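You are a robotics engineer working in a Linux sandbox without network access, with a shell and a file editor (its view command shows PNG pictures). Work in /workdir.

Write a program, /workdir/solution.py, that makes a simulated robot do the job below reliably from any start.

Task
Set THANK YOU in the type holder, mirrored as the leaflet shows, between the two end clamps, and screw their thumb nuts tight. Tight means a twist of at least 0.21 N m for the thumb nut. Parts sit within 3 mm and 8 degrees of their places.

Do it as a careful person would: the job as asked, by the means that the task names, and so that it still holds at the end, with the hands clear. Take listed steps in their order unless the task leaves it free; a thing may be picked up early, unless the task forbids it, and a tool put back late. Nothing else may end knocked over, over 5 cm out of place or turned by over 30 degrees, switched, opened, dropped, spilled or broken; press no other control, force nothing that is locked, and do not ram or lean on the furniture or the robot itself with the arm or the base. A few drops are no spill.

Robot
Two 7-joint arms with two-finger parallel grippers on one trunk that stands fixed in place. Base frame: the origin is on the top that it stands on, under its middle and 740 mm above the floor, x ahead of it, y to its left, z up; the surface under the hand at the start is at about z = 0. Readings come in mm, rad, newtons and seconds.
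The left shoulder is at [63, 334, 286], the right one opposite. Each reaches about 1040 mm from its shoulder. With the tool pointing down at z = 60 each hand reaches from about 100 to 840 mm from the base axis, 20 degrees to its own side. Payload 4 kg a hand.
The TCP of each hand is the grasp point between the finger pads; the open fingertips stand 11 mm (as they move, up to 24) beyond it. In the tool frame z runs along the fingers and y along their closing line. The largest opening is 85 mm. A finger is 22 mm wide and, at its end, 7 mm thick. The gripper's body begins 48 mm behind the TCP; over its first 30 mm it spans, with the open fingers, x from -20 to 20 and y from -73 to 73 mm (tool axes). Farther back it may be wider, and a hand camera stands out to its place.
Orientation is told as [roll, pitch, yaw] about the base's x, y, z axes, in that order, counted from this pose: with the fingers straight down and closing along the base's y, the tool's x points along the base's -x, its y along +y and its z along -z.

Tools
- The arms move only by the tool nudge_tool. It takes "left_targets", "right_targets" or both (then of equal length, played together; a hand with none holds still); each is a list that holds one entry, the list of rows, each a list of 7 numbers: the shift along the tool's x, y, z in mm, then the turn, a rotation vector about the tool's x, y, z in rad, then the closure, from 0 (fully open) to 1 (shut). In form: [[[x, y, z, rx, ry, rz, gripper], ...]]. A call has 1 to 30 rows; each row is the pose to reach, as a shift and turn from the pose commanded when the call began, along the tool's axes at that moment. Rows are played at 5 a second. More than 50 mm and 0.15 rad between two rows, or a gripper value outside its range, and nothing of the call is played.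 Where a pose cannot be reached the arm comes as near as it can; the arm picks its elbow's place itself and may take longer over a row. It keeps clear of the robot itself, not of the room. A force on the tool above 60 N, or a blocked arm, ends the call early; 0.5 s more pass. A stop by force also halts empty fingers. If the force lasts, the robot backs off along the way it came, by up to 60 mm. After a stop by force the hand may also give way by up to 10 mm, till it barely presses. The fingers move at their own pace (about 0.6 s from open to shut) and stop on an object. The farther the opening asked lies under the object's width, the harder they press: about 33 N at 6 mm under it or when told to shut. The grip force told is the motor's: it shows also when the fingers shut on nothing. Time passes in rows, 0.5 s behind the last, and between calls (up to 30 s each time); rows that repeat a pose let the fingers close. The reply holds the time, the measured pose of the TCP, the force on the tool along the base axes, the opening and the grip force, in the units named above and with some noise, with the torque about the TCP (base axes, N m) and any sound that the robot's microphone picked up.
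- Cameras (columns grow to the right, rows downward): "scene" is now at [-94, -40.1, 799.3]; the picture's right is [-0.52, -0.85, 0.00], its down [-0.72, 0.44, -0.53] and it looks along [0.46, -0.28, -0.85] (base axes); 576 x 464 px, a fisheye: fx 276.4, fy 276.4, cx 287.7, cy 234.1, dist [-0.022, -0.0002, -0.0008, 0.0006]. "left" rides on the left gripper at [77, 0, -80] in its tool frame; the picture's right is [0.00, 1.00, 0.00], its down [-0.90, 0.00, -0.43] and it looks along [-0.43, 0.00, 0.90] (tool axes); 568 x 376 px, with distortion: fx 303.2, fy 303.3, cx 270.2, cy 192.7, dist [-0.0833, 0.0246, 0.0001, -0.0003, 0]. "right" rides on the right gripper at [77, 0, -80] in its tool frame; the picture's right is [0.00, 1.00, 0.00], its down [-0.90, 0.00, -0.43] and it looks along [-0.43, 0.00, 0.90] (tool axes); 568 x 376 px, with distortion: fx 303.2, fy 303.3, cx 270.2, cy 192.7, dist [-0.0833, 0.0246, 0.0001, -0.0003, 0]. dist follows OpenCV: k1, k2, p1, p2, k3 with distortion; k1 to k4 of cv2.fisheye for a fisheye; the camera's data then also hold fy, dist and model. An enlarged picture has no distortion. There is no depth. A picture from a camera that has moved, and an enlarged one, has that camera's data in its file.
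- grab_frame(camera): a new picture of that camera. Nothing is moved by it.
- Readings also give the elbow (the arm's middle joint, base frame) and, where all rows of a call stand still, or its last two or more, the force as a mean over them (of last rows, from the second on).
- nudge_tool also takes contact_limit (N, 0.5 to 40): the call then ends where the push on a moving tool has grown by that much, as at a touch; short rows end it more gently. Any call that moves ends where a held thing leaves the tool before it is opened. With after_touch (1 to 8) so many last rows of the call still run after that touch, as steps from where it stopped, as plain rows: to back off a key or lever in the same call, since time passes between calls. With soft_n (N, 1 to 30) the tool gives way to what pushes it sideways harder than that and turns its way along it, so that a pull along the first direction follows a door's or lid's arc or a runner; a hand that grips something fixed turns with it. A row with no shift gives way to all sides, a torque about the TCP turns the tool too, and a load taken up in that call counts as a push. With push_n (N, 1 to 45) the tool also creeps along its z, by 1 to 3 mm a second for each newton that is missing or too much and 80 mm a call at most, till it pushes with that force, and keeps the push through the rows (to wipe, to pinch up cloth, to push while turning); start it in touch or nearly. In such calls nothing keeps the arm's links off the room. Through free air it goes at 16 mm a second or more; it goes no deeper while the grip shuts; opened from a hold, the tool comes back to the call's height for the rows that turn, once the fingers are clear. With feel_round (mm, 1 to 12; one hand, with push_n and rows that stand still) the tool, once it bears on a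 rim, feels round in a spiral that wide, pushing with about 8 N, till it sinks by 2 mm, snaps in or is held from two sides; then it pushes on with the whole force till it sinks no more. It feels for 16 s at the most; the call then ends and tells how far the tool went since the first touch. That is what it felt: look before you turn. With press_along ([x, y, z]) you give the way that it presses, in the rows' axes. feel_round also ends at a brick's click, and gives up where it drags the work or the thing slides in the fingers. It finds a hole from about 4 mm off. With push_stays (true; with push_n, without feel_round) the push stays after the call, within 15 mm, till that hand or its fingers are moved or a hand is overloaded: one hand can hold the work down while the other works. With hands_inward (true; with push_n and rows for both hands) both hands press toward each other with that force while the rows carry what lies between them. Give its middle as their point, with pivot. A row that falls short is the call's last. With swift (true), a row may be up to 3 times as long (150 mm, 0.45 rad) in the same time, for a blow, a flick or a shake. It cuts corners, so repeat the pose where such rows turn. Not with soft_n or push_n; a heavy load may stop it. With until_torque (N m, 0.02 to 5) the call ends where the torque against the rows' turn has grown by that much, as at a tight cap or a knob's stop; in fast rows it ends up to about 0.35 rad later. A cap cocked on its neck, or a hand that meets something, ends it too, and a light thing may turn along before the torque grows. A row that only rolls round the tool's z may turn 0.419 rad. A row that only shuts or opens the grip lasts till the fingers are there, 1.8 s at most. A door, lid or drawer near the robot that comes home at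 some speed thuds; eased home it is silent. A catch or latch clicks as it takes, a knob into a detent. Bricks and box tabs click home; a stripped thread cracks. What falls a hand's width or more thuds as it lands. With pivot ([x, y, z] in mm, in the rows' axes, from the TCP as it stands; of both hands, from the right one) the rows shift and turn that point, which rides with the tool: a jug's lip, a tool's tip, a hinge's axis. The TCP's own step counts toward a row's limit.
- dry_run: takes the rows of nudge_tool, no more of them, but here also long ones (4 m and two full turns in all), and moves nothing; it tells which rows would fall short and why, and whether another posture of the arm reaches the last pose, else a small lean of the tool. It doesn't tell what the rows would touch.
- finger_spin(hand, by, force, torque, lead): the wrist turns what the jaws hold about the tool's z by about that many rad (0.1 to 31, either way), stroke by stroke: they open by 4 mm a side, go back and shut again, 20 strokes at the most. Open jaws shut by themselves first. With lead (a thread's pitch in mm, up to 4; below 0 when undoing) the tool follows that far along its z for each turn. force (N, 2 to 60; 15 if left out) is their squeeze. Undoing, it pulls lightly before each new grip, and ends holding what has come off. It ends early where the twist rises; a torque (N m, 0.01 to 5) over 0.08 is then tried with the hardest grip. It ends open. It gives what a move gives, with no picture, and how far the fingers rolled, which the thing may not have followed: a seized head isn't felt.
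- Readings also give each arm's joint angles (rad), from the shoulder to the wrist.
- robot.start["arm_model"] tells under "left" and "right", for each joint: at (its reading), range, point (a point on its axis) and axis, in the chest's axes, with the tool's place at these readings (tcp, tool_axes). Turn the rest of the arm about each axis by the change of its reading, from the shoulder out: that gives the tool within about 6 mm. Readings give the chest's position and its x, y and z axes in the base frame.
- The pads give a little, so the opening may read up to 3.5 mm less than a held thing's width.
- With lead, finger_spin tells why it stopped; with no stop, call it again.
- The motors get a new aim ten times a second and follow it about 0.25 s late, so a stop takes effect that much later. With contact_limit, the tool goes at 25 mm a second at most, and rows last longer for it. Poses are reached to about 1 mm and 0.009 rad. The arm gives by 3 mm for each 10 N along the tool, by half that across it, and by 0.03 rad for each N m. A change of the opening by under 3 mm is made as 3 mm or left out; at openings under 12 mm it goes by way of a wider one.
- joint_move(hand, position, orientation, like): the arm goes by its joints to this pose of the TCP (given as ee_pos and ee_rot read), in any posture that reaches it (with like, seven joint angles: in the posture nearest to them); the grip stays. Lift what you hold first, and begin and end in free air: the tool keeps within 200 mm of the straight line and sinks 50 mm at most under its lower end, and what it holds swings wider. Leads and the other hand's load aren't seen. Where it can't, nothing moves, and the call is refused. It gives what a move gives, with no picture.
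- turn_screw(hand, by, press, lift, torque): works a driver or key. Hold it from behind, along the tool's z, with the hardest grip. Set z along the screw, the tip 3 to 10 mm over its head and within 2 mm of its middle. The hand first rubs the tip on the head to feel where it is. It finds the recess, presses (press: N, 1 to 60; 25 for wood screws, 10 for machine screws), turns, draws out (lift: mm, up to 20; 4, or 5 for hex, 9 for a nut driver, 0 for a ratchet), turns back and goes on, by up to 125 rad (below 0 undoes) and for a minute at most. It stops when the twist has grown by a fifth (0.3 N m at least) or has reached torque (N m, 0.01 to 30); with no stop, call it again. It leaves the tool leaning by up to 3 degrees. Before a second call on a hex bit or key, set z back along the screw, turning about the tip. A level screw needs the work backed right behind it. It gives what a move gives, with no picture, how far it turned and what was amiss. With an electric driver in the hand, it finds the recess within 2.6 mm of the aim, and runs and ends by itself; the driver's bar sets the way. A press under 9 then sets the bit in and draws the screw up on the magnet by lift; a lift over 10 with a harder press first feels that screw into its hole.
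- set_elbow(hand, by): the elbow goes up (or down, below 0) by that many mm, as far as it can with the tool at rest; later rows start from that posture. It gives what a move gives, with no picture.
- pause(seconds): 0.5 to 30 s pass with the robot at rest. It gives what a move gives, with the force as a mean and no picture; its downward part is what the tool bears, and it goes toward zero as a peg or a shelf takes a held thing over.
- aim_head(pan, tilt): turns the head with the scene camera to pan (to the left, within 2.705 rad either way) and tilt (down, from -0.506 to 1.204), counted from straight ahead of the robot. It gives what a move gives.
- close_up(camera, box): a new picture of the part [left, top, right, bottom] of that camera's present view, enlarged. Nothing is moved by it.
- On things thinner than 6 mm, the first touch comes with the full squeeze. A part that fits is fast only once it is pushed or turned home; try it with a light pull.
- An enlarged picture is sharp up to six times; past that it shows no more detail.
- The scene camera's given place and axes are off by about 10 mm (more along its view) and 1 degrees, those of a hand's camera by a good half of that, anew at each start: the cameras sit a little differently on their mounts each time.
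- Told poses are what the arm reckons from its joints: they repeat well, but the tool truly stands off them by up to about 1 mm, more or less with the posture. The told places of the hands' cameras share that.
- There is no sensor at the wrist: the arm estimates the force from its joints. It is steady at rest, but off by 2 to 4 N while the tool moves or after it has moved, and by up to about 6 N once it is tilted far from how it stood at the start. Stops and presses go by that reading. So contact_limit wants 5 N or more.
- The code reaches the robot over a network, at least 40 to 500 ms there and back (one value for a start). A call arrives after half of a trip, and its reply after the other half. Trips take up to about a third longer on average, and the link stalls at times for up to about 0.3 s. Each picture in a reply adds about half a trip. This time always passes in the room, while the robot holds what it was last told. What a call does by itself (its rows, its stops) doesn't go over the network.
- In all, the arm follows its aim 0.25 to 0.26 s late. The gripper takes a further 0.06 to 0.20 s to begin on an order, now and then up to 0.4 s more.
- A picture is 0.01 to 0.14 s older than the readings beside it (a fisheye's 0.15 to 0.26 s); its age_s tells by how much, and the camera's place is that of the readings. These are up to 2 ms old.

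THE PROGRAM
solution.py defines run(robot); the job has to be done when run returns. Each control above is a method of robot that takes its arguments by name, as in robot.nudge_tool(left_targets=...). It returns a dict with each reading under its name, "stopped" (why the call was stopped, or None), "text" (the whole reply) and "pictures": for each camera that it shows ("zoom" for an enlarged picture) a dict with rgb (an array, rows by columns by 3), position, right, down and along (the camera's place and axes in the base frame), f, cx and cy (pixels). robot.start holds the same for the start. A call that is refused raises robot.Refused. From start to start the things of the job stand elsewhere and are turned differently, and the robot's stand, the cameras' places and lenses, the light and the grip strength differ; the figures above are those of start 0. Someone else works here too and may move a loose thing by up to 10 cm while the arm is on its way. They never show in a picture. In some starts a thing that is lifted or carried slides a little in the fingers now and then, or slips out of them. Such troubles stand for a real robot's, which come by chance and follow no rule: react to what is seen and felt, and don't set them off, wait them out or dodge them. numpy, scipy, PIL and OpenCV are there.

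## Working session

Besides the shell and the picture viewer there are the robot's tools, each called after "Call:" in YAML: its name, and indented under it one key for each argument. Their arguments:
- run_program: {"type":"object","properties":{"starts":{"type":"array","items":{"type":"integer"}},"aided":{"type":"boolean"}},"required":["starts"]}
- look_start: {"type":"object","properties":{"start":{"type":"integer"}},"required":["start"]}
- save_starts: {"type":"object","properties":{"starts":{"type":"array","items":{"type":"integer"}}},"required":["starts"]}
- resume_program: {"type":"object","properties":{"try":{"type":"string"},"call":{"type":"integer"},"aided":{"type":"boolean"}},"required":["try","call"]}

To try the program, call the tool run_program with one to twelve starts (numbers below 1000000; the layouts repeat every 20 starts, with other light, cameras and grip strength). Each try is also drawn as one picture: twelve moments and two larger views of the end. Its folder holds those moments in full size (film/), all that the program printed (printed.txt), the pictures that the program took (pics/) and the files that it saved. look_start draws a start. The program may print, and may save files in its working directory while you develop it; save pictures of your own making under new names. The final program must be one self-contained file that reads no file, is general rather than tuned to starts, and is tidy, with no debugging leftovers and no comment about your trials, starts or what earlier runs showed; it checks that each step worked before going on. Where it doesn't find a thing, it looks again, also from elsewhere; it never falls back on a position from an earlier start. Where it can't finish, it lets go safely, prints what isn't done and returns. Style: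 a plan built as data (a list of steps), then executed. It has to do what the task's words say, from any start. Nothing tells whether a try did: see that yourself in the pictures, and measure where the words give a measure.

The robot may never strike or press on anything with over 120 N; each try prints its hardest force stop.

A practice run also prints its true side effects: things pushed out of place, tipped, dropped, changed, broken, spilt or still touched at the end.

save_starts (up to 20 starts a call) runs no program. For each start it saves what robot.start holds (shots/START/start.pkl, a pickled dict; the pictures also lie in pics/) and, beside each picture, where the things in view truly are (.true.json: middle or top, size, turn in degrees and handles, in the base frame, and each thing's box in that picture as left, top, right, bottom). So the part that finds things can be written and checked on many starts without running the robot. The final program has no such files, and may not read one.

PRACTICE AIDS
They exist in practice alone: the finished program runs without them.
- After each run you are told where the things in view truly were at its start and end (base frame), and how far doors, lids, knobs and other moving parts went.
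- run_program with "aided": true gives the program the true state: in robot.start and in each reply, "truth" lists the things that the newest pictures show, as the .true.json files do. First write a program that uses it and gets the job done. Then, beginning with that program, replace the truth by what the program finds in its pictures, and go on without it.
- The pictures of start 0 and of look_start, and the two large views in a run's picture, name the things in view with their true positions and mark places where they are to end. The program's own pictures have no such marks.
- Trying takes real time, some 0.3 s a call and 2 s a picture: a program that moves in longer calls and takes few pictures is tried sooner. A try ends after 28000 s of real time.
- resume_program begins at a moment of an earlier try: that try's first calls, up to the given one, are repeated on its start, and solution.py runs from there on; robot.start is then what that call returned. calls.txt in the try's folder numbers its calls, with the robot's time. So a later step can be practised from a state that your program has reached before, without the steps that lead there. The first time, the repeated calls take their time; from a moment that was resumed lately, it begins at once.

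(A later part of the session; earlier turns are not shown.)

```bash
cd /workdir && cat src/c_arm.py src/d_room.py
```

```text
# ---------------------------------------------------------------------------------- the arms

TOOL_AXES = np.diag([-1.0, 1, -1, 1])
FULL_OPENING, WRIST, LINK, CAMERA = 85, 309.0, 48.0, (-77, 0, 80)
ROWS, STRIDE, TURN = 20, 45.0, 0.14
CARRY, HIGH = 92.0, 330.0  # heights of the TCP that clear the parts, and the leaflet
POST = [rod((0, 0, -40), (0, 0, 10), 42), rod((0, 0, 0), (0, 0, 70), 34), Solid(frame(-19, 0, 103), (91, 25, 9)),
        rod((-5, 0, 100), (-150, 0, 760), 22)]


def tip_depth(opening):
    """How far the fingertips stand beyond the TCP."""
    return 24 - 13 * (opening / FULL_OPENING) ** 3


@cache
def hand_balls(opening):
    """Balls (x, y, z, radius) that fill the hand, in its frame."""
    tip, half = -tip_depth(opening), opening / 2
    side = [(x, half + 3.5, tip + 3.5, 3.5) for x in (-7.5, 0, 7.5)]
    side += [(x, half + 6, tip + z, 6) for x in (-5, 5) for z in (13, 24)]
    side += [(0, half + 12, tip + 42, 15), (0, 53, 63, 20), (0, 22, 63, 20), (-50, 22, 160, 28)]
    middle = [(0, 0, z, 46) for z in (115, 165, 215, 265)] + [(32, 0, 110, 30), (-50, 0, 110, 28), (-85, 0, 95, 26)]
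    return np.array(side + [(x, -y, z, radius) for x, y, z, radius in side] + middle, float)


def place_balls(poses, balls):
    """The balls of a hand at each of the poses."""
    frames = frame(*np.reshape(poses, (-1, 5)).T)
    centres = balls[:, :3] @ frames[:, :3, :3].transpose(0, 2, 1) + frames[:, None, :3, 3]
    return np.concatenate([centres, np.broadcast_to(balls[:, 3:], centres.shape[:2] + (1,))], -1)


def subdivide(poses, stride):
    """Poses along the straight lines through the given ones, without the first."""
    path = []
    for a, b in itertools.pairwise(poses):
        count = int(max(norm((b - a)[:3]) / stride, norm((b - a)[3:]) / TURN)) + 1
        path += [a + (b - a) * k / count for k in range(1, count + 1)]


def travel(*poses):
    """The time that the way through the poses takes."""
    return sum(np.hypot(norm((b - a)[:3]) / 225, norm((b - a)[3:]) / 0.7) for a, b in itertools.pairwise(poses))


def above(pose, height=None):
    """The pose drawn back along the fingers till the TCP is at that height, or clear of the parts."""
    height = height or max(CARRY, pose[2] + 40)
    return pose_like(frame(*pose) @ frame(z=(height - pose[2]) / np.cos(pose[4])), pose)


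def pose_like(matrix, near):
    """The pose of a frame, with the count of turns in its yaw as in another pose."""
    pose = pose_of(matrix)
    pose[3] = near[3] + wrap(pose[3] - near[3])
    return pose


class Arm:
    def __init__(self, robot, name):
        self.robot, self.name = robot, name
        start = robot.start
        model, chest = start["arm_model"][name], rigid(start["chest position"], np.array(start["chest axes"]).T)
        self.points, self.axes = apply(chest, model["point"]), np.array(model["axis"]) @ chest[:3, :3].T
        self.zero, self.limits = np.array(model["at"]), np.array(model["range"])
        self.limits[[1, 5], 0] = 0  # neither the upper arm nor the wrist is to bend backward
        self.home = chest @ rigid(model["tcp"], np.array(model["tool_axes"]).T) @ TOOL_AXES
        self.senses = np.sign([self.axes[0, 2], self.axes[6] @ self.home[:3, 2]])
        self.shoulder = np.r_[self.points[0, :2], self.points[1, 2]]
        self.column = rod((*self.shoulder[:2], 0), self.shoulder, 50)
        self.mount, self.holder = np.eye(4), None
        self.opening = FULL_OPENING
        self.read(start)

    # Its geometry

    def polar(self, pose):
        """The wrist's bearing and radius from the shoulder, the TCP's height, the roll and the pitch.

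        The roll is about how far the last joint stands from its middle.
        """
        x, y = pose[:2] + WRIST * np.sin(pose[4]) * np.array([np.cos(pose[3]), np.sin(pose[3])]) - self.shoulder[:2]
        return np.array([np.arctan2(y, x), np.hypot(x, y), pose[2], pose[3] - np.arctan2(y, x) - pi, pose[4]])

    def poses(self, polars):
        bearing, radius, z, roll, pitch = np.transpose(polars)
        yaw, lean = bearing + pi + roll, WRIST * np.sin(pitch)
        return np.stack([self.shoulder[0] + radius * np.cos(bearing) - lean * np.cos(yaw),
                         self.shoulder[1] + radius * np.sin(bearing) - lean * np.sin(yaw), z, yaw, pitch], -1)

    def arcs(self, polars):
        """Poses a row apart on the arcs through polar poses, without the first."""
        path = []
        for a, b in itertools.pairwise(polars):
            steps = np.diff(self.poses(np.linspace(a, b, 9)), axis=0) * 8
            count = int(max(norm(steps[:, :3], axis=1).max() / STRIDE, norm(steps[:, 3:], axis=1).max() / TURN)) + 1
            path.append(self.poses(np.linspace(a, b, count + 1)[1:]))
        return np.vstack(path)

    def unwound(self, matrix, roll=0.0):
        """The pose of a frame, with the count of turns that leaves the roll near the given one."""
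        return pose_like(matrix, (0, 0, 0, self.polar(pose_of(matrix))[0] + pi + roll))

    def strain(self, pose):
        """0 well inside the arm's range, and 1 at its end."""
        _, radius, z, roll, pitch = self.polar(pose)
        span = np.hypot(radius, z + WRIST * np.cos(pitch) - self.shoulder[2])
        return max(0, (310 - span) / 45, (span - 680) / 40, (abs(roll) - 2.6) / 0.38)

    def forward(self, joints):
        """The hand's frame, and a point and the axis of each joint."""
        moved, points, axes = np.eye(4), [], []
        for point, axis, angle in zip(self.points, self.axes, joints - self.zero):
            points.append(apply(moved, point))
            axes.append(moved[:3, :3] @ axis)
            turn = cv2.Rodrigues(axis * angle)[0]
            moved = moved @ rigid(point - turn @ point, turn)
        return moved @ self.home, np.array(points), np.array(axes)

    def toward(self, joints, target, elbow_free=False):
        """The joints after their least move toward a frame, and balls that fill the links."""
        hand, points, axes = self.forward(joints)
        error = np.r_[(target - hand)[:3, 3] / 1000, cv2.Rodrigues(target[:3, :3] @ hand[:3, :3].T)[0].ravel()]
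        jacobian = np.r_[np.cross(axes, hand[:3, 3] - points).T / 1000, axes.T] * [1, 1, elbow_free, 1, 1, 1, 1]
        change = jacobian.T @ np.linalg.solve(jacobian @ jacobian.T + 1e-5 * np.eye(6), error)
        centres = np.r_[np.linspace(points[1], points[3], 7)[1:], np.linspace(points[3], points[5], 6)[1:]]
        return joints + change / max(1, 2 * norm(change)), np.c_[centres, np.full(len(centres), LINK)]

    def posture(self, pose):
        """The joints for a pose with the elbow at its highest."""
        bearing, _, _, roll, _ = self.polar(pose)
        joints = np.array([self.senses[0] * bearing, 0.6, 0, 1.7, 0, 0.85, self.senses[1] * roll])
        for _ in range(8):
            joints, _ = self.toward(joints, frame(*pose))
        return joints

    def swivel(self, joints):
        """How far the elbow is turned from its highest place, round the line from shoulder to wrist."""
        shoulder, elbow, wrist = self.forward(joints)[1][[1, 3, 5]]
        normal = np.cross(elbow - shoulder, wrist - shoulder)
        return np.arcsin(min(1, abs(normal[2]) / norm(normal) * norm(wrist - shoulder) / norm((wrist - shoulder)[:2])))

    def spare(self, joints):
        return np.minimum(joints - self.limits[:, 0], self.limits[:, 1] - joints)

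    def follow(self, joints, path, elbow_free=False):
        """For each pose of a path, the joints, and balls that fill the links."""
        postures, links = [], []
        for target in frame(*path.T):
            for _ in range(2):
                joints, balls = self.toward(joints, target, elbow_free)
            postures.append(joints)
            links.append(balls)
        return np.array(postures), np.array(links)

    def solids(self, pose=None):
        """What the arm fills now, or would fill at a pose."""
        hand, points, _ = self.forward(self.joints if pose is None else self.posture(pose))
        return [rod(points[1], points[3], LINK), rod(points[3], points[5], LINK),
                *(Solid(hand @ frame(*ball[:3]), (0, 0, 0), ball[3]) for ball in hand_balls(round(self.width)))]

    # Its controls

    def read(self, reply, aim=None):
        """Takes in a reply.  Rows count from the commanded frame, which is kept track of as aim."""
        self.joints = np.array(reply[f"{self.name}_joint angles"])
        self.width = reply[f"{self.name}_width"]
        self.hand = rigid(reply[f"{self.name}_ee_pos"],
                          Rotation.from_euler("xyz", reply[f"{self.name}_ee_rot"]).as_matrix())
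        error = np.full(6, np.inf) if aim is None else untwist(inv(aim) @ self.hand)
        if norm(error[:3]) > 3 or norm(error[3:]) > 0.03:
            self.aim, self.sureness = self.hand, 1
        else:
            self.sureness = min(self.sureness + 1, 6)
            self.aim = aim @ twist(error / self.sureness)
        self.pose = self.unwound(self.aim, self.senses[1] * self.joints[6])

    def rows(self, poses):
        origin = inv(self.aim @ TOOL_AXES)
        return [[*map(float, untwist(origin @ frame(*pose) @ TOOL_AXES)), float(1 - self.opening / FULL_OPENING)]
                for pose in poses]

    def nudge(self, rows, aim=None, **options):
        """Plays the rows.  Returns why they were not played to their end, or None."""
        reply = self.robot.nudge_tool(**{f"{self.name}_targets": [rows]}, **options)
        hindrance = reply["stopped"] or ("out of reach" if "out of reach" in reply["text"] else None)
        self.read(reply, None if hindrance else aim)
        return hindrance

    def stay(self, count=1, **options):
        return self.nudge([[0, 0, 0, 0, 0, 0, float(1 - self.opening / FULL_OPENING)]] * count,
                          None if options else self.aim, **options)

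    def play(self, path, **options):
        return self.nudge(self.rows(path), frame(*path[-1]), **options)

    def move(self, *poses, stride=STRIDE, **options):
        """Goes through the poses on straight lines.  Returns why it ended early, or None."""
        path = subdivide([self.pose, *poses], stride)
        for stretch in np.array_split(path, (len(path) - 1) // ROWS + 1):
            hindrance = self.play(stretch, **options)
            if hindrance:
                return hindrance
        return None

    def go(self, *poses):
        hindrance = self.move(*poses)
        if hindrance:
            raise Setback(f"the {self.name} arm did not get through: {hindrance}")

    def feel(self, *poses):
        """Goes slowly.  Returns whether it got there without being stopped by a touch."""
        return not self.move(*poses, stride=4, contact_limit=14)

    def set_opening(self, opening):
        self.opening = opening
        self.stay()

    def would_pass(self, path):
        reply = self.robot.dry_run(**{f"{self.name}_targets": [self.rows(path)]})
        return "fall short" not in reply["text"]

    def raise_elbow(self):
        self.read(self.robot.set_elbow(hand=self.name, by=300), self.aim)

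    def unfold(self, pose):
        """Goes by its joints into the plain posture for an upright pose."""
        with suppress(self.robot.Refused):
            self.read(self.robot.joint_move(hand=self.name, position=pose[:3].tolist(),
                                            orientation=[0, 0, float(wrap(pose[3]))], like=self.posture(pose).tolist()))

    def spin(self, force, torque):
        """Turns what is between the fingers down its thread.  Returns whether it came tight."""
        reply = self.robot.finger_spin(hand=self.name, by=31, lead=THREAD_LEAD, force=force, torque=torque)
        self.read(reply)
        return "torque asked" in (reply["stopped"] or "")

    def look(self):
        return View(self.robot.grab_frame(camera=self.name)["pictures"][self.name], self.mount)


# ---------------------------------------------------------------------------------- planning

HOLDER_BOXES = [(0, 0, 124, 56, PLATE_TOP), (0, 0, 142, 11, PLATE_TOP), (0, 0, 59, 12, RAIL_TOP),
                (0, 50, 78, 5, RAIL_TOP), (0, -50, 78, 5, RAIL_TOP),
                (STUD_X, 0, 4, 4, STUD_TOP), (-STUD_X, 0, 4, 4, STUD_TOP)]
TABLE_CELLS = grid(np.arange(-550, 551, 50), np.arange(-350, 351, 50), 15).reshape(-1, 3)
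FREE_SPOTS = grid(np.arange(-300, 301, 60), np.arange(-250, 111, 60)).reshape(-1, 3)
PITCHES = np.arange(-9, 10) * 0.1
DEPTHS = [9.5, 4.5, 3.5, 2.5, 0.8, -3]  # how far the fingertips may reach down past the middle of a part
SHIFTS = [-4.5, 0, 3]  # and how far aside, so that they also clear the table when it has been turned over
RESTS = [(360, HIGH), (460, HIGH), (350, 450), (245, 135)]  # radius from the shoulder, and height
TABLE = Solid(frame(z=-50), (2000, 2000, 50))
PLAY = 10.0  # the fingers open by this much more than a part is wide


@dataclass
class Hold:
    arm: Arm
    part: Part
    grip: np.ndarray  # the hand's frame in the part's
    width: float
    stance: np.ndarray  # the part's frame over a spot, as near to upright as this hold can lay it down

    @property
    def held(self):
        return Part(self.part.kind, self.arm.hand @ inv(self.grip))

    @property
    def rights(self):
        return self.stance[2, 2] > self.part.place[2, 2] + 0.01

    def pose(self, place):
        return self.arm.unwound(place @ self.grip)

    def fingers(self):
        return hand_balls(round(self.width + PLAY))

    def balls(self):
        corners = Part(self.part.kind, inv(self.grip)).corners()
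        return np.vstack([self.fingers(), np.c_[corners, np.zeros(len(corners))]])


def effort(hold, goal):
    """A rough measure in seconds, by which plain, near and well seen holds come first."""
    arm, pick, put = hold.arm, hold.pose(hold.part.place), hold.pose(goal)
    awkwardness = 8 * max(abs(pick[4]), abs(put[4])) + 3 * max(arm.strain(pick), arm.strain(put)) ** 2
    return travel(arm.pose, above(pick), above(put)) + awkwardness + hold.part.seen_from / 300


def paths(arm, start, end):
    """Paths between two poses: the plain arc, then detours, the shortest first."""
    start, end = arm.polar(start), arm.polar(end)
    yield arm.arcs([start, end])
    dice = np.random.default_rng(0)

    def raised(polar, height):
        return np.r_[polar[:2], max(polar[2], height), polar[3:]]

    def astray(share):
        polar = dice.normal(start + (end - start) * share, (0.2, 90, 0, 1, 0.15))
        return np.r_[polar[:2], dice.uniform(CARRY, HIGH + 30), polar[3:]]

    detours = [[np.r_[start[:3], end[3:]]], [np.r_[end[:3], start[3:]]], [raised(end, start[2])],
               [raised(start, end[2])], [raised(start, HIGH), raised(end, HIGH)]]
    detours += [[np.r_[polar[0], radius, 135, roll, 0] for polar in (start, end)]
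                for radius in (225, 245) for roll in (start[3], end[3], -2, -1, 0, 1, 2)]
    detours += [[astray(0.5)] for _ in range(100)] + [[astray(0.15), astray(0.85)] for _ in range(400)]
    yield from sorted((arm.arcs([start, *vias, end]) for vias in detours
                       if all(arm.strain(via) < 1 for via in arm.poses(vias))), key=len)


class Room:
    """What is known of the table, and the ways that the arms can take over it."""

    def __init__(self, arms):
        self.arms = arms
        self.fixed = POST + [arm.column for arm in arms]
        self.holder, self.furniture = None, []
        self.loose, self.placed = [], {}
        self.unseen, self.lost_at = np.ones(len(TABLE_CELLS), bool), None
        self.barred = []

    @property
    def obstacles(self):
        return self.fixed + self.furniture

    def furnish(self, views):
        leaflet, _ = max((find_leaflet(view, self.holder) for view in views), key=lambda found: found[1])
        wall, _ = max((find_wall(view, self.holder) for view in views), key=lambda found: found[1])
        sheet = leaflet @ frame(0, -7, 0, pi / 2, -pi / 3)
        self.furniture = [Solid(sheet @ frame(150, 0, -20), (150, 210, 20), 8),
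                          Solid(leaflet @ frame(0, 155, 125), (210, 35, 130), 8),
                          Solid(wall @ frame(0, 200, 500), (2000, 200, 1000))]

    def holder_solids(self):
        return [Solid(self.holder @ frame(x, y, top / 2), (a, b, top / 2)) for x, y, a, b, top in HOLDER_BOXES]

    @property
    def known(self):
        return [*self.loose, *self.placed.values()]

    def neighbours(self, place, but=None):
        """The low things round a place."""
        parts = [part for part in self.known if part is not but and apart(part.place, place) < 150]
        return [solid for part in parts for solid in part.solids()] + self.holder_solids()

    def parts(self, kind):
        return [part for part in self.loose if part.kind == kind]

    def on_holder(self, place):
        x, y, _ = apply(inv(self.holder), place[:3, 3])
        return abs(x) < 128 and abs(y) < 60

    def is_free(self, spot, radius, but=None):
        return clearance(np.r_[spot[:2, 3], 5, radius], self.neighbours(spot, but) + self.obstacles) > 0

    # What the pictures show

    def in_sight(self, eye, points, solids, radius=0.0):
        """For each point, whether a cone of that radius from the eye to it is clear of the solids."""
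        points = np.reshape(points, (-1, 1, 3))
        lengths = norm(points - eye, axis=-1, keepdims=True)
        shares = 45 / lengths + (1 - 45 / lengths) * np.linspace(0, 1, 24)[:, None]
        rays = eye + shares * (points - eye)
        return np.all([(solid.distance(rays) > radius * shares[..., 0]).all(1) for solid in solids], axis=0)

    def in_plain_view(self, view, points, solids):
        points = np.reshape(points, (-1, 3))
        around = points[:, None] + grid([-25, 25], [-25, 25]).reshape(-1, 3)
        sharp = norm(points - view.eye, axis=1) ** 2 / view.eye[2] < 1.9 * view.picture["f"]
        return sharp & np.isfinite(view.colours(around)).all((1, 2)) & self.in_sight(view.eye, points, solids, 20)

    def notice(self, view, base, screens=None):
        """Takes the parts in a picture into the list.  Given what may screen parts, strikes out the missing."""
        solids = (screens or []) + self.obstacles
        if screens:
            self.unseen &= ~self.in_plain_view(view, apply(base, TABLE_CELLS), solids)
            self.loose = [part for part in self.loose if not self.in_plain_view(view, part.middle, solids)[0]
                          or part.stray and agreement(view, part) > 0]
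        seen = [part for part in self.loose if part.stray]
        for _, part in sorted((hit for family in FAMILIES for hit in match(view, base, family)),
                              key=lambda hit: -hit[0]):
            if not any(part.overlaps(other) for other in seen):
                seen.append(part)
                if not self.on_holder(part.place) and self.in_sight(view.eye, part.middle, solids)[0]:
                    self.enter(part, view)

    def enter(self, part, view):
        part.seen_from = norm(view.eye - part.middle)
        same = [other for other in self.loose if part.overlaps(other) or
                other.kind == part.kind and apart(part.place, other.place) < 30]
        if all(part.seen_from < max(other.seen_from, 300) for other in same):
            self.loose = [other for other in self.loose if other not in same] + [part]

    def suspects(self, view, base, kind, screens):
        """Points at which a picture shows the material of a kind of part, though no part is known there."""
        points = blobs(view, base, SHAPES[kind].material, self.known)
        return list(points[self.in_sight(view.eye, points, screens + self.obstacles, 12)])

    def lose(self, place):
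        """Marks the table round a place as to be looked at anew."""
        self.lost_at = np.r_[place[:2, 3], 15]
        self.unseen |= norm(apply(self.holder, TABLE_CELLS) - self.lost_at, axis=1) < 150

    # Ways

    def easy(self, arm, joints, path, others=(), elbow_free=False):
        """For each pose of a path, whether the joints are off their ends and the links are clear."""
        postures, links = arm.follow(joints, path, elbow_free)
        least_spare, least_gap = (0.02, 0) if elbow_free else (0.06, 8)
        off_ends = (arm.spare(postures) > np.minimum(least_spare, arm.spare(joints) - 0.03)).all(1)
        solids = [solid for solid in (*self.obstacles, *others) if solid is not arm.column]
        gaps = np.min([solid.distance(links[..., :3]).min(1) for solid in solids], axis=0) - LINK
        return off_ends & (gaps > least_gap) & (np.abs(postures[:, 2] - joints[2]) < 0.8)

    def way(self, arm, start, end, balls, others=()):
        """The poses of the quickest clear way between two, or None."""
        solids = [*self.obstacles, *others, *(solid for part in self.loose if part.stray for solid in part.solids())]
        margin = min(20, clearance(place_balls([start, end], balls), solids) - 1)
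        clear = (path for path in paths(arm, start, end) if clearance(place_balls(path, balls), solids) > margin
                 and clearance(place_balls(subdivide([start, *path], 15), balls), solids) > margin)
        joints = arm.posture(start)
        return next((path for path in clear if self.easy(arm, joints, path, others)[1:].all()), None)

    def allows(self, arm, poses, balls, margin):
        """Whether the arm can go straight through the poses."""
        if max(map(arm.strain, poses)) > 1:
            return False
        if any(arm is other and travel(poses[0], pose) < 0.15 for other, pose in self.barred):
            return False
        if clearance(place_balls(np.linspace(poses[0], poses[-1], 5), balls), self.obstacles) < margin:
            return False
        joints = arm.posture(poses[0])
        return arm.spare(joints).min() > 0.09 and self.easy(arm, joints, np.array(poses)).all()

    def fits(self, hold, place, low_things=()):
        """Whether the hand can come down to the part, or with it, at that place."""
        pose = hold.pose(place)
        return (clearance(place_balls(np.linspace(pose, above(pose), 7), hold.fingers()), low_things) > 0.9
                and self.allows(hold.arm, [above(pose), pose], hold.balls(), 4))

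    def holds(self, part):
        """The holds by which a part can be taken and put in place."""
        if not part.is_plain:
            return
        shape, low_things = part.shape, self.neighbours(part.place, part)
        for arm, (line, width, direct) in itertools.product(self.arms, shape.grasps):
            hold = Hold(arm, part, line @ frame(z=tip_depth(width) - shape.depth), width, np.eye(4))
            if direct and self.fits(hold, part.place, low_things):
                yield hold

    def any_holds(self, part):
        """The holds by which a part can be taken and laid down on the table, however it lies."""
        low_things = self.neighbours(part.place, part)
        level = [(line, width) for line, width, _ in part.shape.grasps if abs((part.place @ line)[2, 1]) < 0.02]
        for arm, (line, width), pitch in itertools.product(self.arms, level, PITCHES):
            *middle, lean = pose_of(part.place @ line)
            turns = [turn for turn in wrap(np.arange(4) * pi / 2 - lean) if abs(pitch + turn) < PITCHES[-1] + 0.01]
            turn = max(turns, key=lambda turn: (frame(pitch=lean + turn) @ inv(line))[2, 2] - abs(turn) / 10)
            stance = Part(part.kind, frame(pitch=lean + turn) @ rigid((0, 0, 0), line[:3, :3].T)).lowered(0)
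            plain = [(depth, 0) for depth in DEPTHS if depth <= part.shape.depth]
            for depth, shift in itertools.product(DEPTHS, SHIFTS) if abs(turn) > 1 else plain:
                tips = frame(*middle) @ frame(shift * np.sign(pitch), 0, 11 * abs(np.sin(pitch)) - depth, 0, pitch)
                hold = Hold(arm, part, inv(part.place) @ tips @ frame(z=tip_depth(width)), width, stance)
                on_table = place_balls([hold.pose(part.lowered(0)), hold.pose(stance)], hold.fingers())
                if clearance(on_table, [TABLE]) > 1.5 and self.fits(hold, part.place, low_things):
                    yield hold
                    break

    def goals(self, hold, step):
        """The frames in which the hold can put its part in place."""
        symmetry = hold.part.shape.symmetry
        for yaw in np.arange(symmetry) * 2 * pi / symmetry:
            goal = hold.arm.holder @ frame(*step.place) @ frame(yaw=yaw)
            if step.action != "screw" or 0.6 < hold.arm.polar(hold.pose(goal))[3] < 2.2:
                yield goal

    def spots(self, hold, but=None):
        """Frames on the table in which the hold's part can be laid down."""
        places = [hold.arm.holder @ frame(*spot) for spot in FREE_SPOTS]
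        return [place @ frame(yaw=yaw) @ hold.stance for place in places if self.is_free(place, 70, but)
                for yaw in np.arange(0.2, 2 * pi, pi / 3)]

    def can_carry(self, hold, goal):
        arm, pick, put = hold.arm, above(hold.pose(hold.part.place)), above(hold.pose(goal))
        return self.fits(hold, goal) and self.way(arm, pick, put, hold.balls()) is not None

    def can_fetch(self, hold):
        return self.way(hold.arm, hold.arm.pose, above(hold.pose(hold.part.place)), hold.balls()) is not None

    def is_handy(self, part, step):
        """Whether a part can with ease be put in place from where it lies, or else be turned more upright."""
        if part.tilt > 0.02:
            return any(hold.rights for hold in self.any_holds(part))
        return part.kind != step.kind or any(
            self.can_carry(hold, goal) for hold in self.holds(part)
            if not hold.arm.strain(hold.pose(part.place)) for goal in self.goals(hold, step))

    def transfer(self, parts, step):
        """A hold by which one of the parts can be put in place, and its goal."""
        transfers = [(hold, goal) for part in parts for hold in self.holds(part) for goal in self.goals(hold, step)]
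        return next(((hold, goal) for hold, goal in sorted(transfers, key=lambda transfer: effort(*transfer))
                     if self.can_carry(hold, goal) and self.can_fetch(hold)), None)

    def relocation(self, parts, step):
        """A hold by which one of the parts can be laid where it is handier, and its goal."""
        holds = sorted((hold for part in parts for hold in self.any_holds(part)),
                       key=lambda hold: effort(hold, hold.part.place) - 30 * hold.rights)
        for hold in filter(self.can_fetch, holds[:30]):
            spots = [spot for spot in self.spots(hold, hold.part) if hold.arm.strain(hold.pose(spot)) < 0.6]
            handy = (spot for spot in sorted(spots, key=lambda spot: effort(hold, spot)) if self.fits(hold, spot)
                     and (hold.rights or self.is_handy(Part(hold.part.kind, spot), step)))
            for spot in itertools.islice(handy, 5):
                if self.can_carry(hold, spot):
                    return hold, spot
        return None

    def plan(self, step):
        """A hold, the part's goal, and whether that is its place in the holder and not just a handier one."""
        parts = [part for part in self.parts(step.kind) if self.on_holder(part.place)] or self.parts(step.kind)
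        crowd = [other for other in self.loose
                 if other not in parts and any(apart(other.place, part.place) < 70 for part in parts)]
        for method, choice in ((self.transfer, parts), (self.relocation, parts), (self.relocation, crowd)):
            found = method(choice, step)
            if found:
                return *found, method == self.transfer
        return None

    def outlooks(self, point, heights):
        """Arms and poses from which a hand's camera has the point in the middle, the handiest first."""
        choices = [(arm, arm.unwound(frame(*point[:2], height, yaw) @ frame(39 - 0.48 * height)))
                   for arm in self.arms for height in heights for yaw in np.arange(0, 2 * pi, pi / 6)]
        for arm, pose in sorted(choices, key=lambda choice: travel(choice[0].pose, choice[1])):
            if (self.in_sight(apply(frame(*pose), CAMERA), point, self.obstacles, 10)[0]
                    and self.allows(arm, [pose], hand_balls(FULL_OPENING), 20)):
                yield arm, pose

    def rests(self, arm):
        """Poses in which an arm can wait, as far as it can swing to either side; the handiest first."""
        start, _, _, roll, _ = arm.polar(arm.pose)
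        found = []
        for sense in (1, -1):
            for bearing in np.arange(start + sense * 0.125, sense * 2.9, sense * 0.25):
                poses = arm.poses([(bearing, radius, z, np.clip(roll, -1.5, 1.5), 0) for radius, z in RESTS])
                poses = [pose for pose in poses if self.allows(arm, [pose], hand_balls(FULL_OPENING), 20)]
                if not poses:
                    break
                found += [pose for pose in poses if abs(apply(inv(self.holder), pose[:3])[0]) < 800]
        return sorted(found, key=lambda pose: travel(arm.pose, pose) + norm(pose[:2] - arm.shoulder[:2]) / 200
                      - norm(pose[:2] + arm.shoulder[:2] * (-1, 1)) / 100)
```

```bash
cd /workdir && cat src/e_job.py
```

```text
# ---------------------------------------------------------------------------------- the work

# The hand's x, z and yaw in the holder's frame for the views by which its camera is calibrated.
CALIBRATION_VIEWS = [(-50, 220, 0), (-100, 110, 0), (100, 110, 0), (100, 110, pi), (-100, 110, pi), (50, 220, pi)]
UPRIGHT_SHARE = 0.82  # fewer of a nut's edges agree with a close view if it lies upside down
ATTEMPTS = 20


class Job:
    def __init__(self, robot):
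        self.robot = robot
        self.arms = [Arm(robot, name) for name in ("left", "right")]
        self.room = Room(self.arms)
        self.scene_mount = np.eye(4)
        self.hold = None

    # Getting about

    def other(self, arm):
        return self.arms[arm is self.arms[0]]

    def follow(self, arm, path):
        """Plays a path.  The elbow drifts aside as the hand turns, and is raised again when need be."""
        raised = False
        while len(path):
            easy = self.room.easy(arm, arm.joints, path[:ROWS], self.other(arm).solids(), elbow_free=True)
            stretch = path[:len(easy) if easy.all() else np.argmin(easy)]
            passable = len(stretch) and arm.would_pass(stretch)
            if passable:
                hindrance = arm.play(stretch)
                if hindrance:
                    raise Setback(f"the {arm.name} arm was stopped on its way: {hindrance}")
                path = path[len(stretch):]
            elif raised:
                self.room.barred.append((arm, path[-1]))
                raise Setback(f"the {arm.name} arm cannot go the way that was planned")
            raised = not (passable and easy.all()) or arm.swivel(arm.joints) > 0.4
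            if raised:
                arm.raise_elbow()

    def balls(self, arm):
        """Balls that fill the hand and what it holds."""
        if self.hold and self.hold.arm is arm:
            return self.hold.balls()
        return hand_balls(round(arm.opening))

    def travel(self, arm, pose):
        """Takes an arm to a pose.  It first draws back if the other arm cannot get out of its way."""
        for _ in range(2):
            path = self.room.way(arm, arm.pose, pose, self.balls(arm))
            if path is None:
                break
            sweep = [arm.follow(arm.posture(arm.pose), path)[1], place_balls([*path, above(pose, 30)], self.balls(arm))]
            if self.make_room(self.other(arm), np.vstack([part.reshape(-1, 4) for part in sweep])):
                return self.follow(arm, path)
            self.rest(arm, sorted(self.room.rests(arm), key=lambda rest: -norm(rest[:2] - self.other(arm).pose[:2])))
        self.room.barred.append((arm, pose))
        raise Setback(f"the {arm.name} arm has no clear way")

    def make_room(self, arm, sweep):
        """Takes an arm out of the way of the other.  Returns whether that worked."""
        gap = clearance(sweep, arm.solids())
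        if gap < 50:
            gaps = [(min(clearance(sweep, arm.solids(pose)), 70), pose) for pose in self.room.rests(arm)]
            self.rest(arm, [pose for wider, pose in sorted(gaps, key=lambda pair: -pair[0]) if wider > max(gap, 0) + 10])
        return clearance(sweep, arm.solids()) > 5

    def rest(self, arm, poses):
        for pose in itertools.islice(poses, 4):
            path = self.room.way(arm, arm.pose, pose, self.balls(arm), self.other(arm).solids())
            if path is not None:
                return self.follow(arm, path)

    def unfold(self):
        """Brings an arm that is bent backward into the plain posture."""
        for arm in self.arms:
            if arm.joints[[1, 5]].min() < 0:
                arm.move(above(arm.pose, max(arm.pose[2], HIGH)))
                arm.unfold(next((pose for pose in self.room.rests(arm) if pose[2] >= HIGH), arm.pose))

    def views_of(self, point, heights):
        """Views of a point by the hands' cameras, each from another side."""
        tried = []
        while True:
            choices = ((arm, pose) for arm, pose in self.room.outlooks(point, heights)
                       if all(abs(wrap(pose[3] - yaw)) > 1 for yaw in tried))
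            arm, pose = next(choices, (None, None))
            if arm is None:
                return
            tried.append(pose[3])
            with suppress(Setback):
                self.travel(arm, pose)
                yield arm, arm.look()

    # Finding things

    def scene(self):
        return View(self.robot.grab_frame(camera="scene")["pictures"]["scene"], self.scene_mount)

    def scene_tiles(self, scene):
        """Enlarged pictures that cover the table."""
        tiles, size = [], scene.rgb.shape[1::-1]
        for x, y in itertools.product((-380, 0, 380), (-160, 160)):
            corners = scene.pixels(apply(self.room.holder, grid([x - 230, x + 230], [y - 200, y + 200]))).reshape(-1, 2)
            low, high = np.clip([corners.min(0), corners.max(0)], 0, size)
            if (high - low).min() > 20:
                with suppress(self.robot.Refused):
                    reply = self.robot.close_up(camera="scene", box=[*map(int, low), *map(int, high)])
                    tiles.append(reply["pictures"]["zoom"])
        return tiles

    def spot_holder(self):
        """A view of the scene that shows the holder, and the holder's frame in it."""
        scene = View(self.robot.start["pictures"]["scene"], self.scene_mount)
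        for pan in (0, -0.6, 0.6, None):
            holder = find_holder(scene)
            if holder is not None:
                return scene, holder
            if pan is not None:
                self.robot.aim_head(pan=pan, tilt=1.0)
                scene = self.scene()
        raise Setback("the type holder is not to be seen")

    def overlook_holder(self):
        """The holder's frame as a hand's camera sees it from high up."""
        for _, view in self.views_of(self.room.holder[:3, 3], [HIGH]):
            guess = find_holder(view)
            if guess is None or travel(pose_of(inv(guess) @ self.room.holder), np.zeros(5)) > 0.4:
                guess = self.room.holder
            _, share, traced = fit(view, HOLDER_EDGES, guess, *HOLDER_FIT)
            if share > 0.5:
                return calibrate([view], [traced], guess, HAND_MOUNT, FREE_ON_TABLE)[1]
        raise Setback("the hands' cameras do not find the type holder")

    def calibrate_hand(self, arm):
        """Finds the mount of the hand's camera and the holder's frame.  Returns the pictures taken."""
        room, views, traces = self.room, [], []
        for x, z, yaw in CALIBRATION_VIEWS:
            polar = arm.polar(arm.unwound(room.holder @ frame(x, 0, z, yaw)))
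            choices = [arm.poses(polar + (0, out, up, turn, 0)) for out, up, turn in sorted(
                itertools.product((0, 40, -40, 80, -80, -120, -160), (0, 50), (0, 0.5, -0.5)),
                key=lambda change: norm(np.multiply(change, (1, 1, 100))))]
            pose = next((pose for pose in choices if room.allows(arm, [pose], hand_balls(FULL_OPENING), 20)), None)
            if pose is not None:
                with suppress(Setback):
                    self.travel(arm, pose)
                    view = arm.look()
                    _, share, traced = fit(view, HOLDER_EDGES, room.holder, *HOLDER_FIT)
                    if share > 0.25:
                        views.append(view)
                        traces.append(traced)
        if len(views) >= 3:
            mount, holder, _ = calibrate(views, traces, room.holder, HAND_MOUNT, FREE_ON_TABLE)
            views = [View(view.picture, mount) for view in views]
            traces = [trace(view, HOLDER_EDGES, holder, 2) for view in views]
            mount, holder, error = calibrate(views, traces, holder, HAND_MOUNT, FREE_ON_TABLE)
            if error < 0.5:
                arm.mount, arm.holder = mount, holder
                return [view.picture for view in views]
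        print(f"The {arm.name} hand's camera could not be calibrated, so that hand is left out.")
        return []

    def survey(self):
        room = self.room
        for arm in self.arms:
            if arm.pose[2] < HIGH:
                arm.move(above(arm.pose, HIGH))
        scene, room.holder = self.spot_holder()
        traced = fit(scene, HOLDER_EDGES, room.holder, HOLDER_FIT[0], (15, 8, 6))[2]
        tiles = self.scene_tiles(scene)
        room.furnish([scene])

        def align(holder):
            room.holder = holder
            self.scene_mount = calibrate([scene], [traced], holder, SCENE_MOUNT, np.full(6, 1e-4))[0]
            room.furnish([View(scene.picture, self.scene_mount)])

        self.unfold()
        align(self.overlook_holder())
        pictures = {}
        for arm in sorted(self.arms, key=lambda arm: apart(arm.hand, room.holder)):
            pictures[arm] = self.calibrate_hand(arm)
            if pictures[arm]:
                align(arm.holder)
        room.arms = [arm for arm in self.arms if pictures[arm]]
        for tile in tiles:
            room.notice(View(tile, self.scene_mount), room.holder)
        for arm in room.arms:
            for picture in pictures[arm][::5]:
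                room.notice(View(picture, arm.mount), arm.holder)

    def screens(self):
        """What the arms and the part in hand hide."""
        return [solid for thing in self.arms + ([self.hold.held] if self.hold else []) for solid in thing.solids()]

    def take_in(self, view, base):
        self.room.notice(view, base, self.screens())

    def examine(self, kind, point):
        """Looks from all sides at what may be a part of that kind, and takes it into the list if it is."""
        room, views, material = self.room, [], SHAPES[kind].material
        for arm, view in itertools.islice(self.views_of(point, [150, 220, HIGH]), 4):
            self.take_in(view, arm.holder)
            room.loose = [part for part in room.loose if part.kind != kind or norm(part.middle - point) > 35]
            near = [blob for blob in blobs(view, arm.holder, material, room.known) if norm(blob - point) < 60]
            if near:
                views.append(view)
                point = min(near, key=lambda blob: norm(blob - point))
            elif not views:
                return
        if len(views) > 1:
            part, filled = locate(views, kind, point, room.known, arm.holder[2, 3])
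            if filled > 0.35:
                room.loose.append(part)

    def search_views(self):
        """Lists of views and their bases: where a part was lost, from the head, and all over the table."""
        room = self.room
        cells = apply(room.holder, TABLE_CELLS)

        def by_hand(point):
            return [(view, arm.holder) for arm, view in itertools.islice(self.views_of(point, [220, HIGH]), 1)]

        if room.lost_at is not None:
            yield by_hand(room.lost_at)
        yield [(View(tile, self.scene_mount), room.holder) for tile in self.scene_tiles(self.scene())]
        for anew in (False, True):
            room.unseen |= anew
            while room.unseen.any():
                crowds = (norm(cells[:, None] - cells[room.unseen], axis=-1) < 160).sum(1)
                index = np.argmax(crowds * room.unseen)
                room.unseen[index] = False
                yield by_hand(cells[index])

    def search(self, kind, count):
        """Looks round till so many parts of a kind are known."""
        room, examined = self.room, []
        for views in self.search_views():
            for view, base in views:
                self.take_in(view, base)
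            for point in [point for pair in views for point in room.suspects(*pair, kind, self.screens())]:
                if len(room.parts(kind)) < count and all(norm(point - other) > 30 for other in examined):
                    examined.append(point)
                    self.examine(kind, point)
            if len(room.parts(kind)) >= count:
                room.lost_at = None
                return
        raise Impasse(f"a {kind} is not to be found")

    # Handling parts

    def inspect(self, hold):
        """Looks at the part under the hand.  Returns whether it is still about there, and can be taken so."""
        room, arm, old = self.room, hold.arm, hold.part
        view, part = arm.look(), old
        if not (old.stray and agreement(view, old) > 0.3):
            room.loose.remove(old)
            self.take_in(view, arm.holder)
            part = min(room.parts(old.kind), key=lambda part: apart(part.place, old.place), default=None)
            if old.stray or part is None or apart(part.place, old.place) > 20:
                room.barred.append((arm, arm.pose))
                room.lose(old.place)
                self.examine(old.kind, old.middle)
                return False
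        elif not old.is_plain:
            return True
        place, share, _ = fit(view, part.shape.edges, part.place, *STANDING_FIT)
        if part.kind == "nut" and share < UPRIGHT_SHARE:
            room.loose.remove(part)
            room.loose.append(stray(part.kind, part.place @ frame(z=2 * DISC, pitch=pi), arm.holder[2, 3]))
            return False
        x, y, _, yaw, _ = pose_of(place if share > 0.5 else part.place)
        old_yaw = pose_of(old.place)[3]
        turn = wrap(yaw - old_yaw, 2 * pi / part.shape.symmetry)
        part.place, hold.part = frame(x, y, part.place[2, 3], old_yaw + turn), part
        return abs(turn) < 0.3 and room.fits(hold, part.place, room.neighbours(part.place, part))

    def pick_up(self, hold):
        room, arm, pose = self.room, hold.arm, hold.pose(hold.part.place)
        room.loose.remove(hold.part)
        if arm.feel(above(pose, pose[2] + 25), pose):
            arm.set_opening(0)
        if abs(arm.width - hold.width) > 2.5:
            arm.set_opening(hold.width + PLAY)
            room.barred.append((arm, above(pose)))
            room.lose(hold.part.place)
            raise Setback(f"the fingers did not get hold of the {hold.part.kind}")
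        self.hold = hold
        arm.go(pose + (0, 0, 25, 0, 0), above(pose))

    def check_hold(self):
        """Measures how the part sits in the fingers.  Returns the view."""
        hold, arm = self.hold, self.hold.arm
        if abs(arm.width - hold.width) > 2.5:
            raise Setback(f"the {hold.part.kind} has slipped")
        view = arm.look()
        place, share, _ = fit(view, hold.part.shape.edges, hold.held.place, *HELD_FIT, pose_of(hold.grip)[3])
        if share < 0.5:
            raise Setback(f"the {hold.part.kind} does not sit in the fingers as it should")
        hold.grip = inv(place) @ arm.hand
        return view

    def check_stand(self, level):
        """Measures the hold more closely, now that the part is known to stand at that level."""
        hold, arm = self.hold, self.hold.arm
        view, place = arm.look(), hold.held.place
        ray = apply(place, (0, 0, hold.part.shape.height)) - view.eye
        guess = frame(*place[:3, 3] + ray * (level - place[2, 3]) / ray[2], pose_of(place)[3])
        place, share, _ = fit(view, hold.part.shape.edges, guess, *STANDING_FIT)
        if share > 0.5:
            hold.grip = inv(place) @ arm.hand

    def lower(self, goal, *offsets):
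        """Takes the part slowly through offsets (x, z) from its goal.  Returns how high above that it ends."""
        hold, arm = self.hold, self.hold.arm
        if offsets:
            arm.feel(*(hold.pose(arm.holder @ frame(x, 0, z) @ inv(arm.holder) @ goal) for x, z in offsets))
        return hold.held.place[2, 3] - goal[2, 3]

    def let_go(self):
        hold, self.hold = self.hold, None
        hold.arm.set_opening(hold.width + PLAY)

    def lift(self, arm):
        if arm.pose[2] < CARRY - 3:
            arm.go(above(arm.pose))

    def lay_down(self, spot):
        """Lays the part on the table, if the spot is free."""
        hold = self.hold
        self.take_in(hold.arm.look(), hold.arm.holder)
        if not self.room.is_free(spot, 62):
            raise Setback("the spot on the table is taken")
        self.lower(spot, (0, 25), (0, -1))
        self.let_go()
        self.room.loose.append(Part(hold.part.kind, spot, stray=spot[2, 2] < 0.9))
        self.lift(hold.arm)

    # The three actions; each begins with the part held over its goal

    def hang(self, step, goal, depth=2.5):
        """Puts the part's hole over the stud and lowers it till it is less than depth above its goal."""
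        arm = self.hold.arm
        for _ in range(3):
            self.check_hold()
            height = self.lower(goal, (0, STUD_TOP - step.place[2] + 5), (0, depth - 3.5))
            if height > depth:
                arm.stay(2, push_n=10, feel_round=3)
                height = self.lower(goal)
            if height < depth:
                return self.let_go()
            self.lift(arm)
        raise Setback(f"the {step.kind} does not go over the stud")

    def set(self, step, goal):
        """Lowers the block a little to the right of its place, and slides it against its neighbour."""
        arm, lead = self.hold.arm, min(3, COLUMNS[-1] - step.place[0])
        over_rails = RAIL_TOP - PLATE_TOP + 3
        self.check_hold()
        for aside in (3, 3, 3, 14, 26):
            height = self.lower(goal, (aside, 35), (aside, over_rails), (lead, over_rails), (lead, -2.5))
            if height < 5:
                self.check_stand(PLATE_TOP)
                self.lower(goal, (0, 0))
                return self.let_go()
            if height < over_rails + 2:
                self.check_stand(RAIL_TOP)
                self.lift(arm)
            else:
                self.lift(arm)
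                self.check_hold()
        raise Setback(f"the {step.kind} block does not go down between the rails")

    def screw(self, step, goal):
        """Starts the nut on its stud and turns it tight.  The fingers creep up it, and are set anew in between."""
        hold, arm = self.hold, self.hold.arm
        self.hang(step, goal, depth=10)
        for force, torque in SPINS:
            if arm.spin(force, torque):
                return
            arm.stay()
            arm.feel(hold.pose(frame(z=1) @ goal))
        print(f"Not sure: the twist was not reached at the step to {step}.")

    def sighting(self, view, kind, goal):
        """The part that a picture shows at that goal, or None."""
        place, share, _ = fit(view, SHAPES[kind].edges, goal, *STANDING_FIT)
        part = Part(kind, place)
        return part if share > 0.5 and part.is_at(goal) else None

    def confirm(self, steps, views):
        """Looks till the parts of the steps have been seen in their places.  The others count as lost."""
        room, steps = self.room, list(steps)
        for step in steps:
            room.placed.pop(step, None)
        for arm, view in views:
            for step in list(steps):
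                part = self.sighting(view, step.kind, arm.holder @ frame(*step.place))
                if part:
                    room.placed[step] = part
                    steps.remove(step)
            if not steps:
                return
        room.lose(room.holder @ frame(*steps[0].place))
        trouble = Impasse if any(step.action == "screw" for step in steps) else Setback
        raise trouble(f"the {steps[0].kind} does not sit in its place")

    def verify(self, arm, step, goal):
        self.lift(arm)
        others = itertools.islice(self.views_of(goal[:3, 3], [CARRY + 30, 220]), 2)
        self.confirm([step], itertools.chain([(arm, arm.look())], others))

    # The plan

    def attempt(self, step):
        """Puts a part in place, or does what must come first: finds it, or lays it where it is handier."""
        room = self.room
        needed = sum(other.kind == step.kind and other not in room.placed for other in PLAN)
        if len(room.parts(step.kind)) < needed:
            self.search(step.kind, needed)
        plan = room.plan(step)
        if plan is None:
            room.barred.clear()
            self.examine(step.kind, room.parts(step.kind)[0].middle)
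            raise Setback(f"there is no way to take the {step.kind}")
        hold, goal, final = plan
        arm = hold.arm
        arm.opening = hold.width + PLAY
        self.travel(arm, above(hold.pose(hold.part.place)))
        if self.inspect(hold):
            self.pick_up(hold)
            self.travel(arm, above(hold.pose(goal)))
            if final:
                getattr(self, step.action)(step, goal)
                self.verify(arm, step, goal)
            else:
                self.lay_down(goal)

    def recover(self):
        """Gets the hands empty and up."""
        hold = self.hold
        if hold and hold.arm.width < 6:
            self.room.lose(hold.arm.hand)
            self.let_go()
        for arm in self.arms:
            self.lift(arm)
        if self.hold:
            spots = sorted(self.room.spots(hold), key=lambda spot: travel(hold.arm.pose, hold.pose(spot)))
            for spot in itertools.islice((spot for spot in spots if self.room.fits(hold, spot)), 1):
                self.travel(hold.arm, above(hold.pose(spot)))
                self.lay_down(spot)
        else:
            self.unfold()

    def carry_out(self, step):
        for _ in range(ATTEMPTS):
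            try:
                self.recover()
                if not self.hold:
                    self.attempt(step)
            except (Setback, self.robot.Refused) as setback:
                print(f"Setback: {setback}.")
            if step in self.room.placed:
                print(f"Done: {step}.")
                return
        raise Impasse(f"all attempts to {step} have failed")

    def execute(self, plan):
        """Carries out the steps, looks the work over, and does again what has come undone."""
        for _ in range(3):
            for step in plan:
                if step not in self.room.placed:
                    self.carry_out(step)
            try:
                return self.confirm(plan, itertools.islice(self.views_of(self.room.holder[:3, 3], [150, 220]), 4))
            except Setback as setback:
                print(f"Setback: {setback}.")

    def finish(self):
        for _ in range(3):
            with suppress(Setback):
                self.recover()
        for arm in self.room.arms:
            if arm.pose[2] < HIGH - 50:
                with suppress(Setback):
                    self.rest(arm, (pose for pose in self.room.rests(arm) if pose[2] >= HIGH))


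def run(robot):
    job = Job(robot)
    try:
        job.survey()
        job.execute(PLAN)
    except (Setback, Impasse, robot.Refused) as reason:
        print(f"Giving up: {reason}.")
    if job.room.holder is not None:
        job.finish()
    for step in PLAN:
        if step not in job.room.placed:
            print(f"Not done: {step}.")
```

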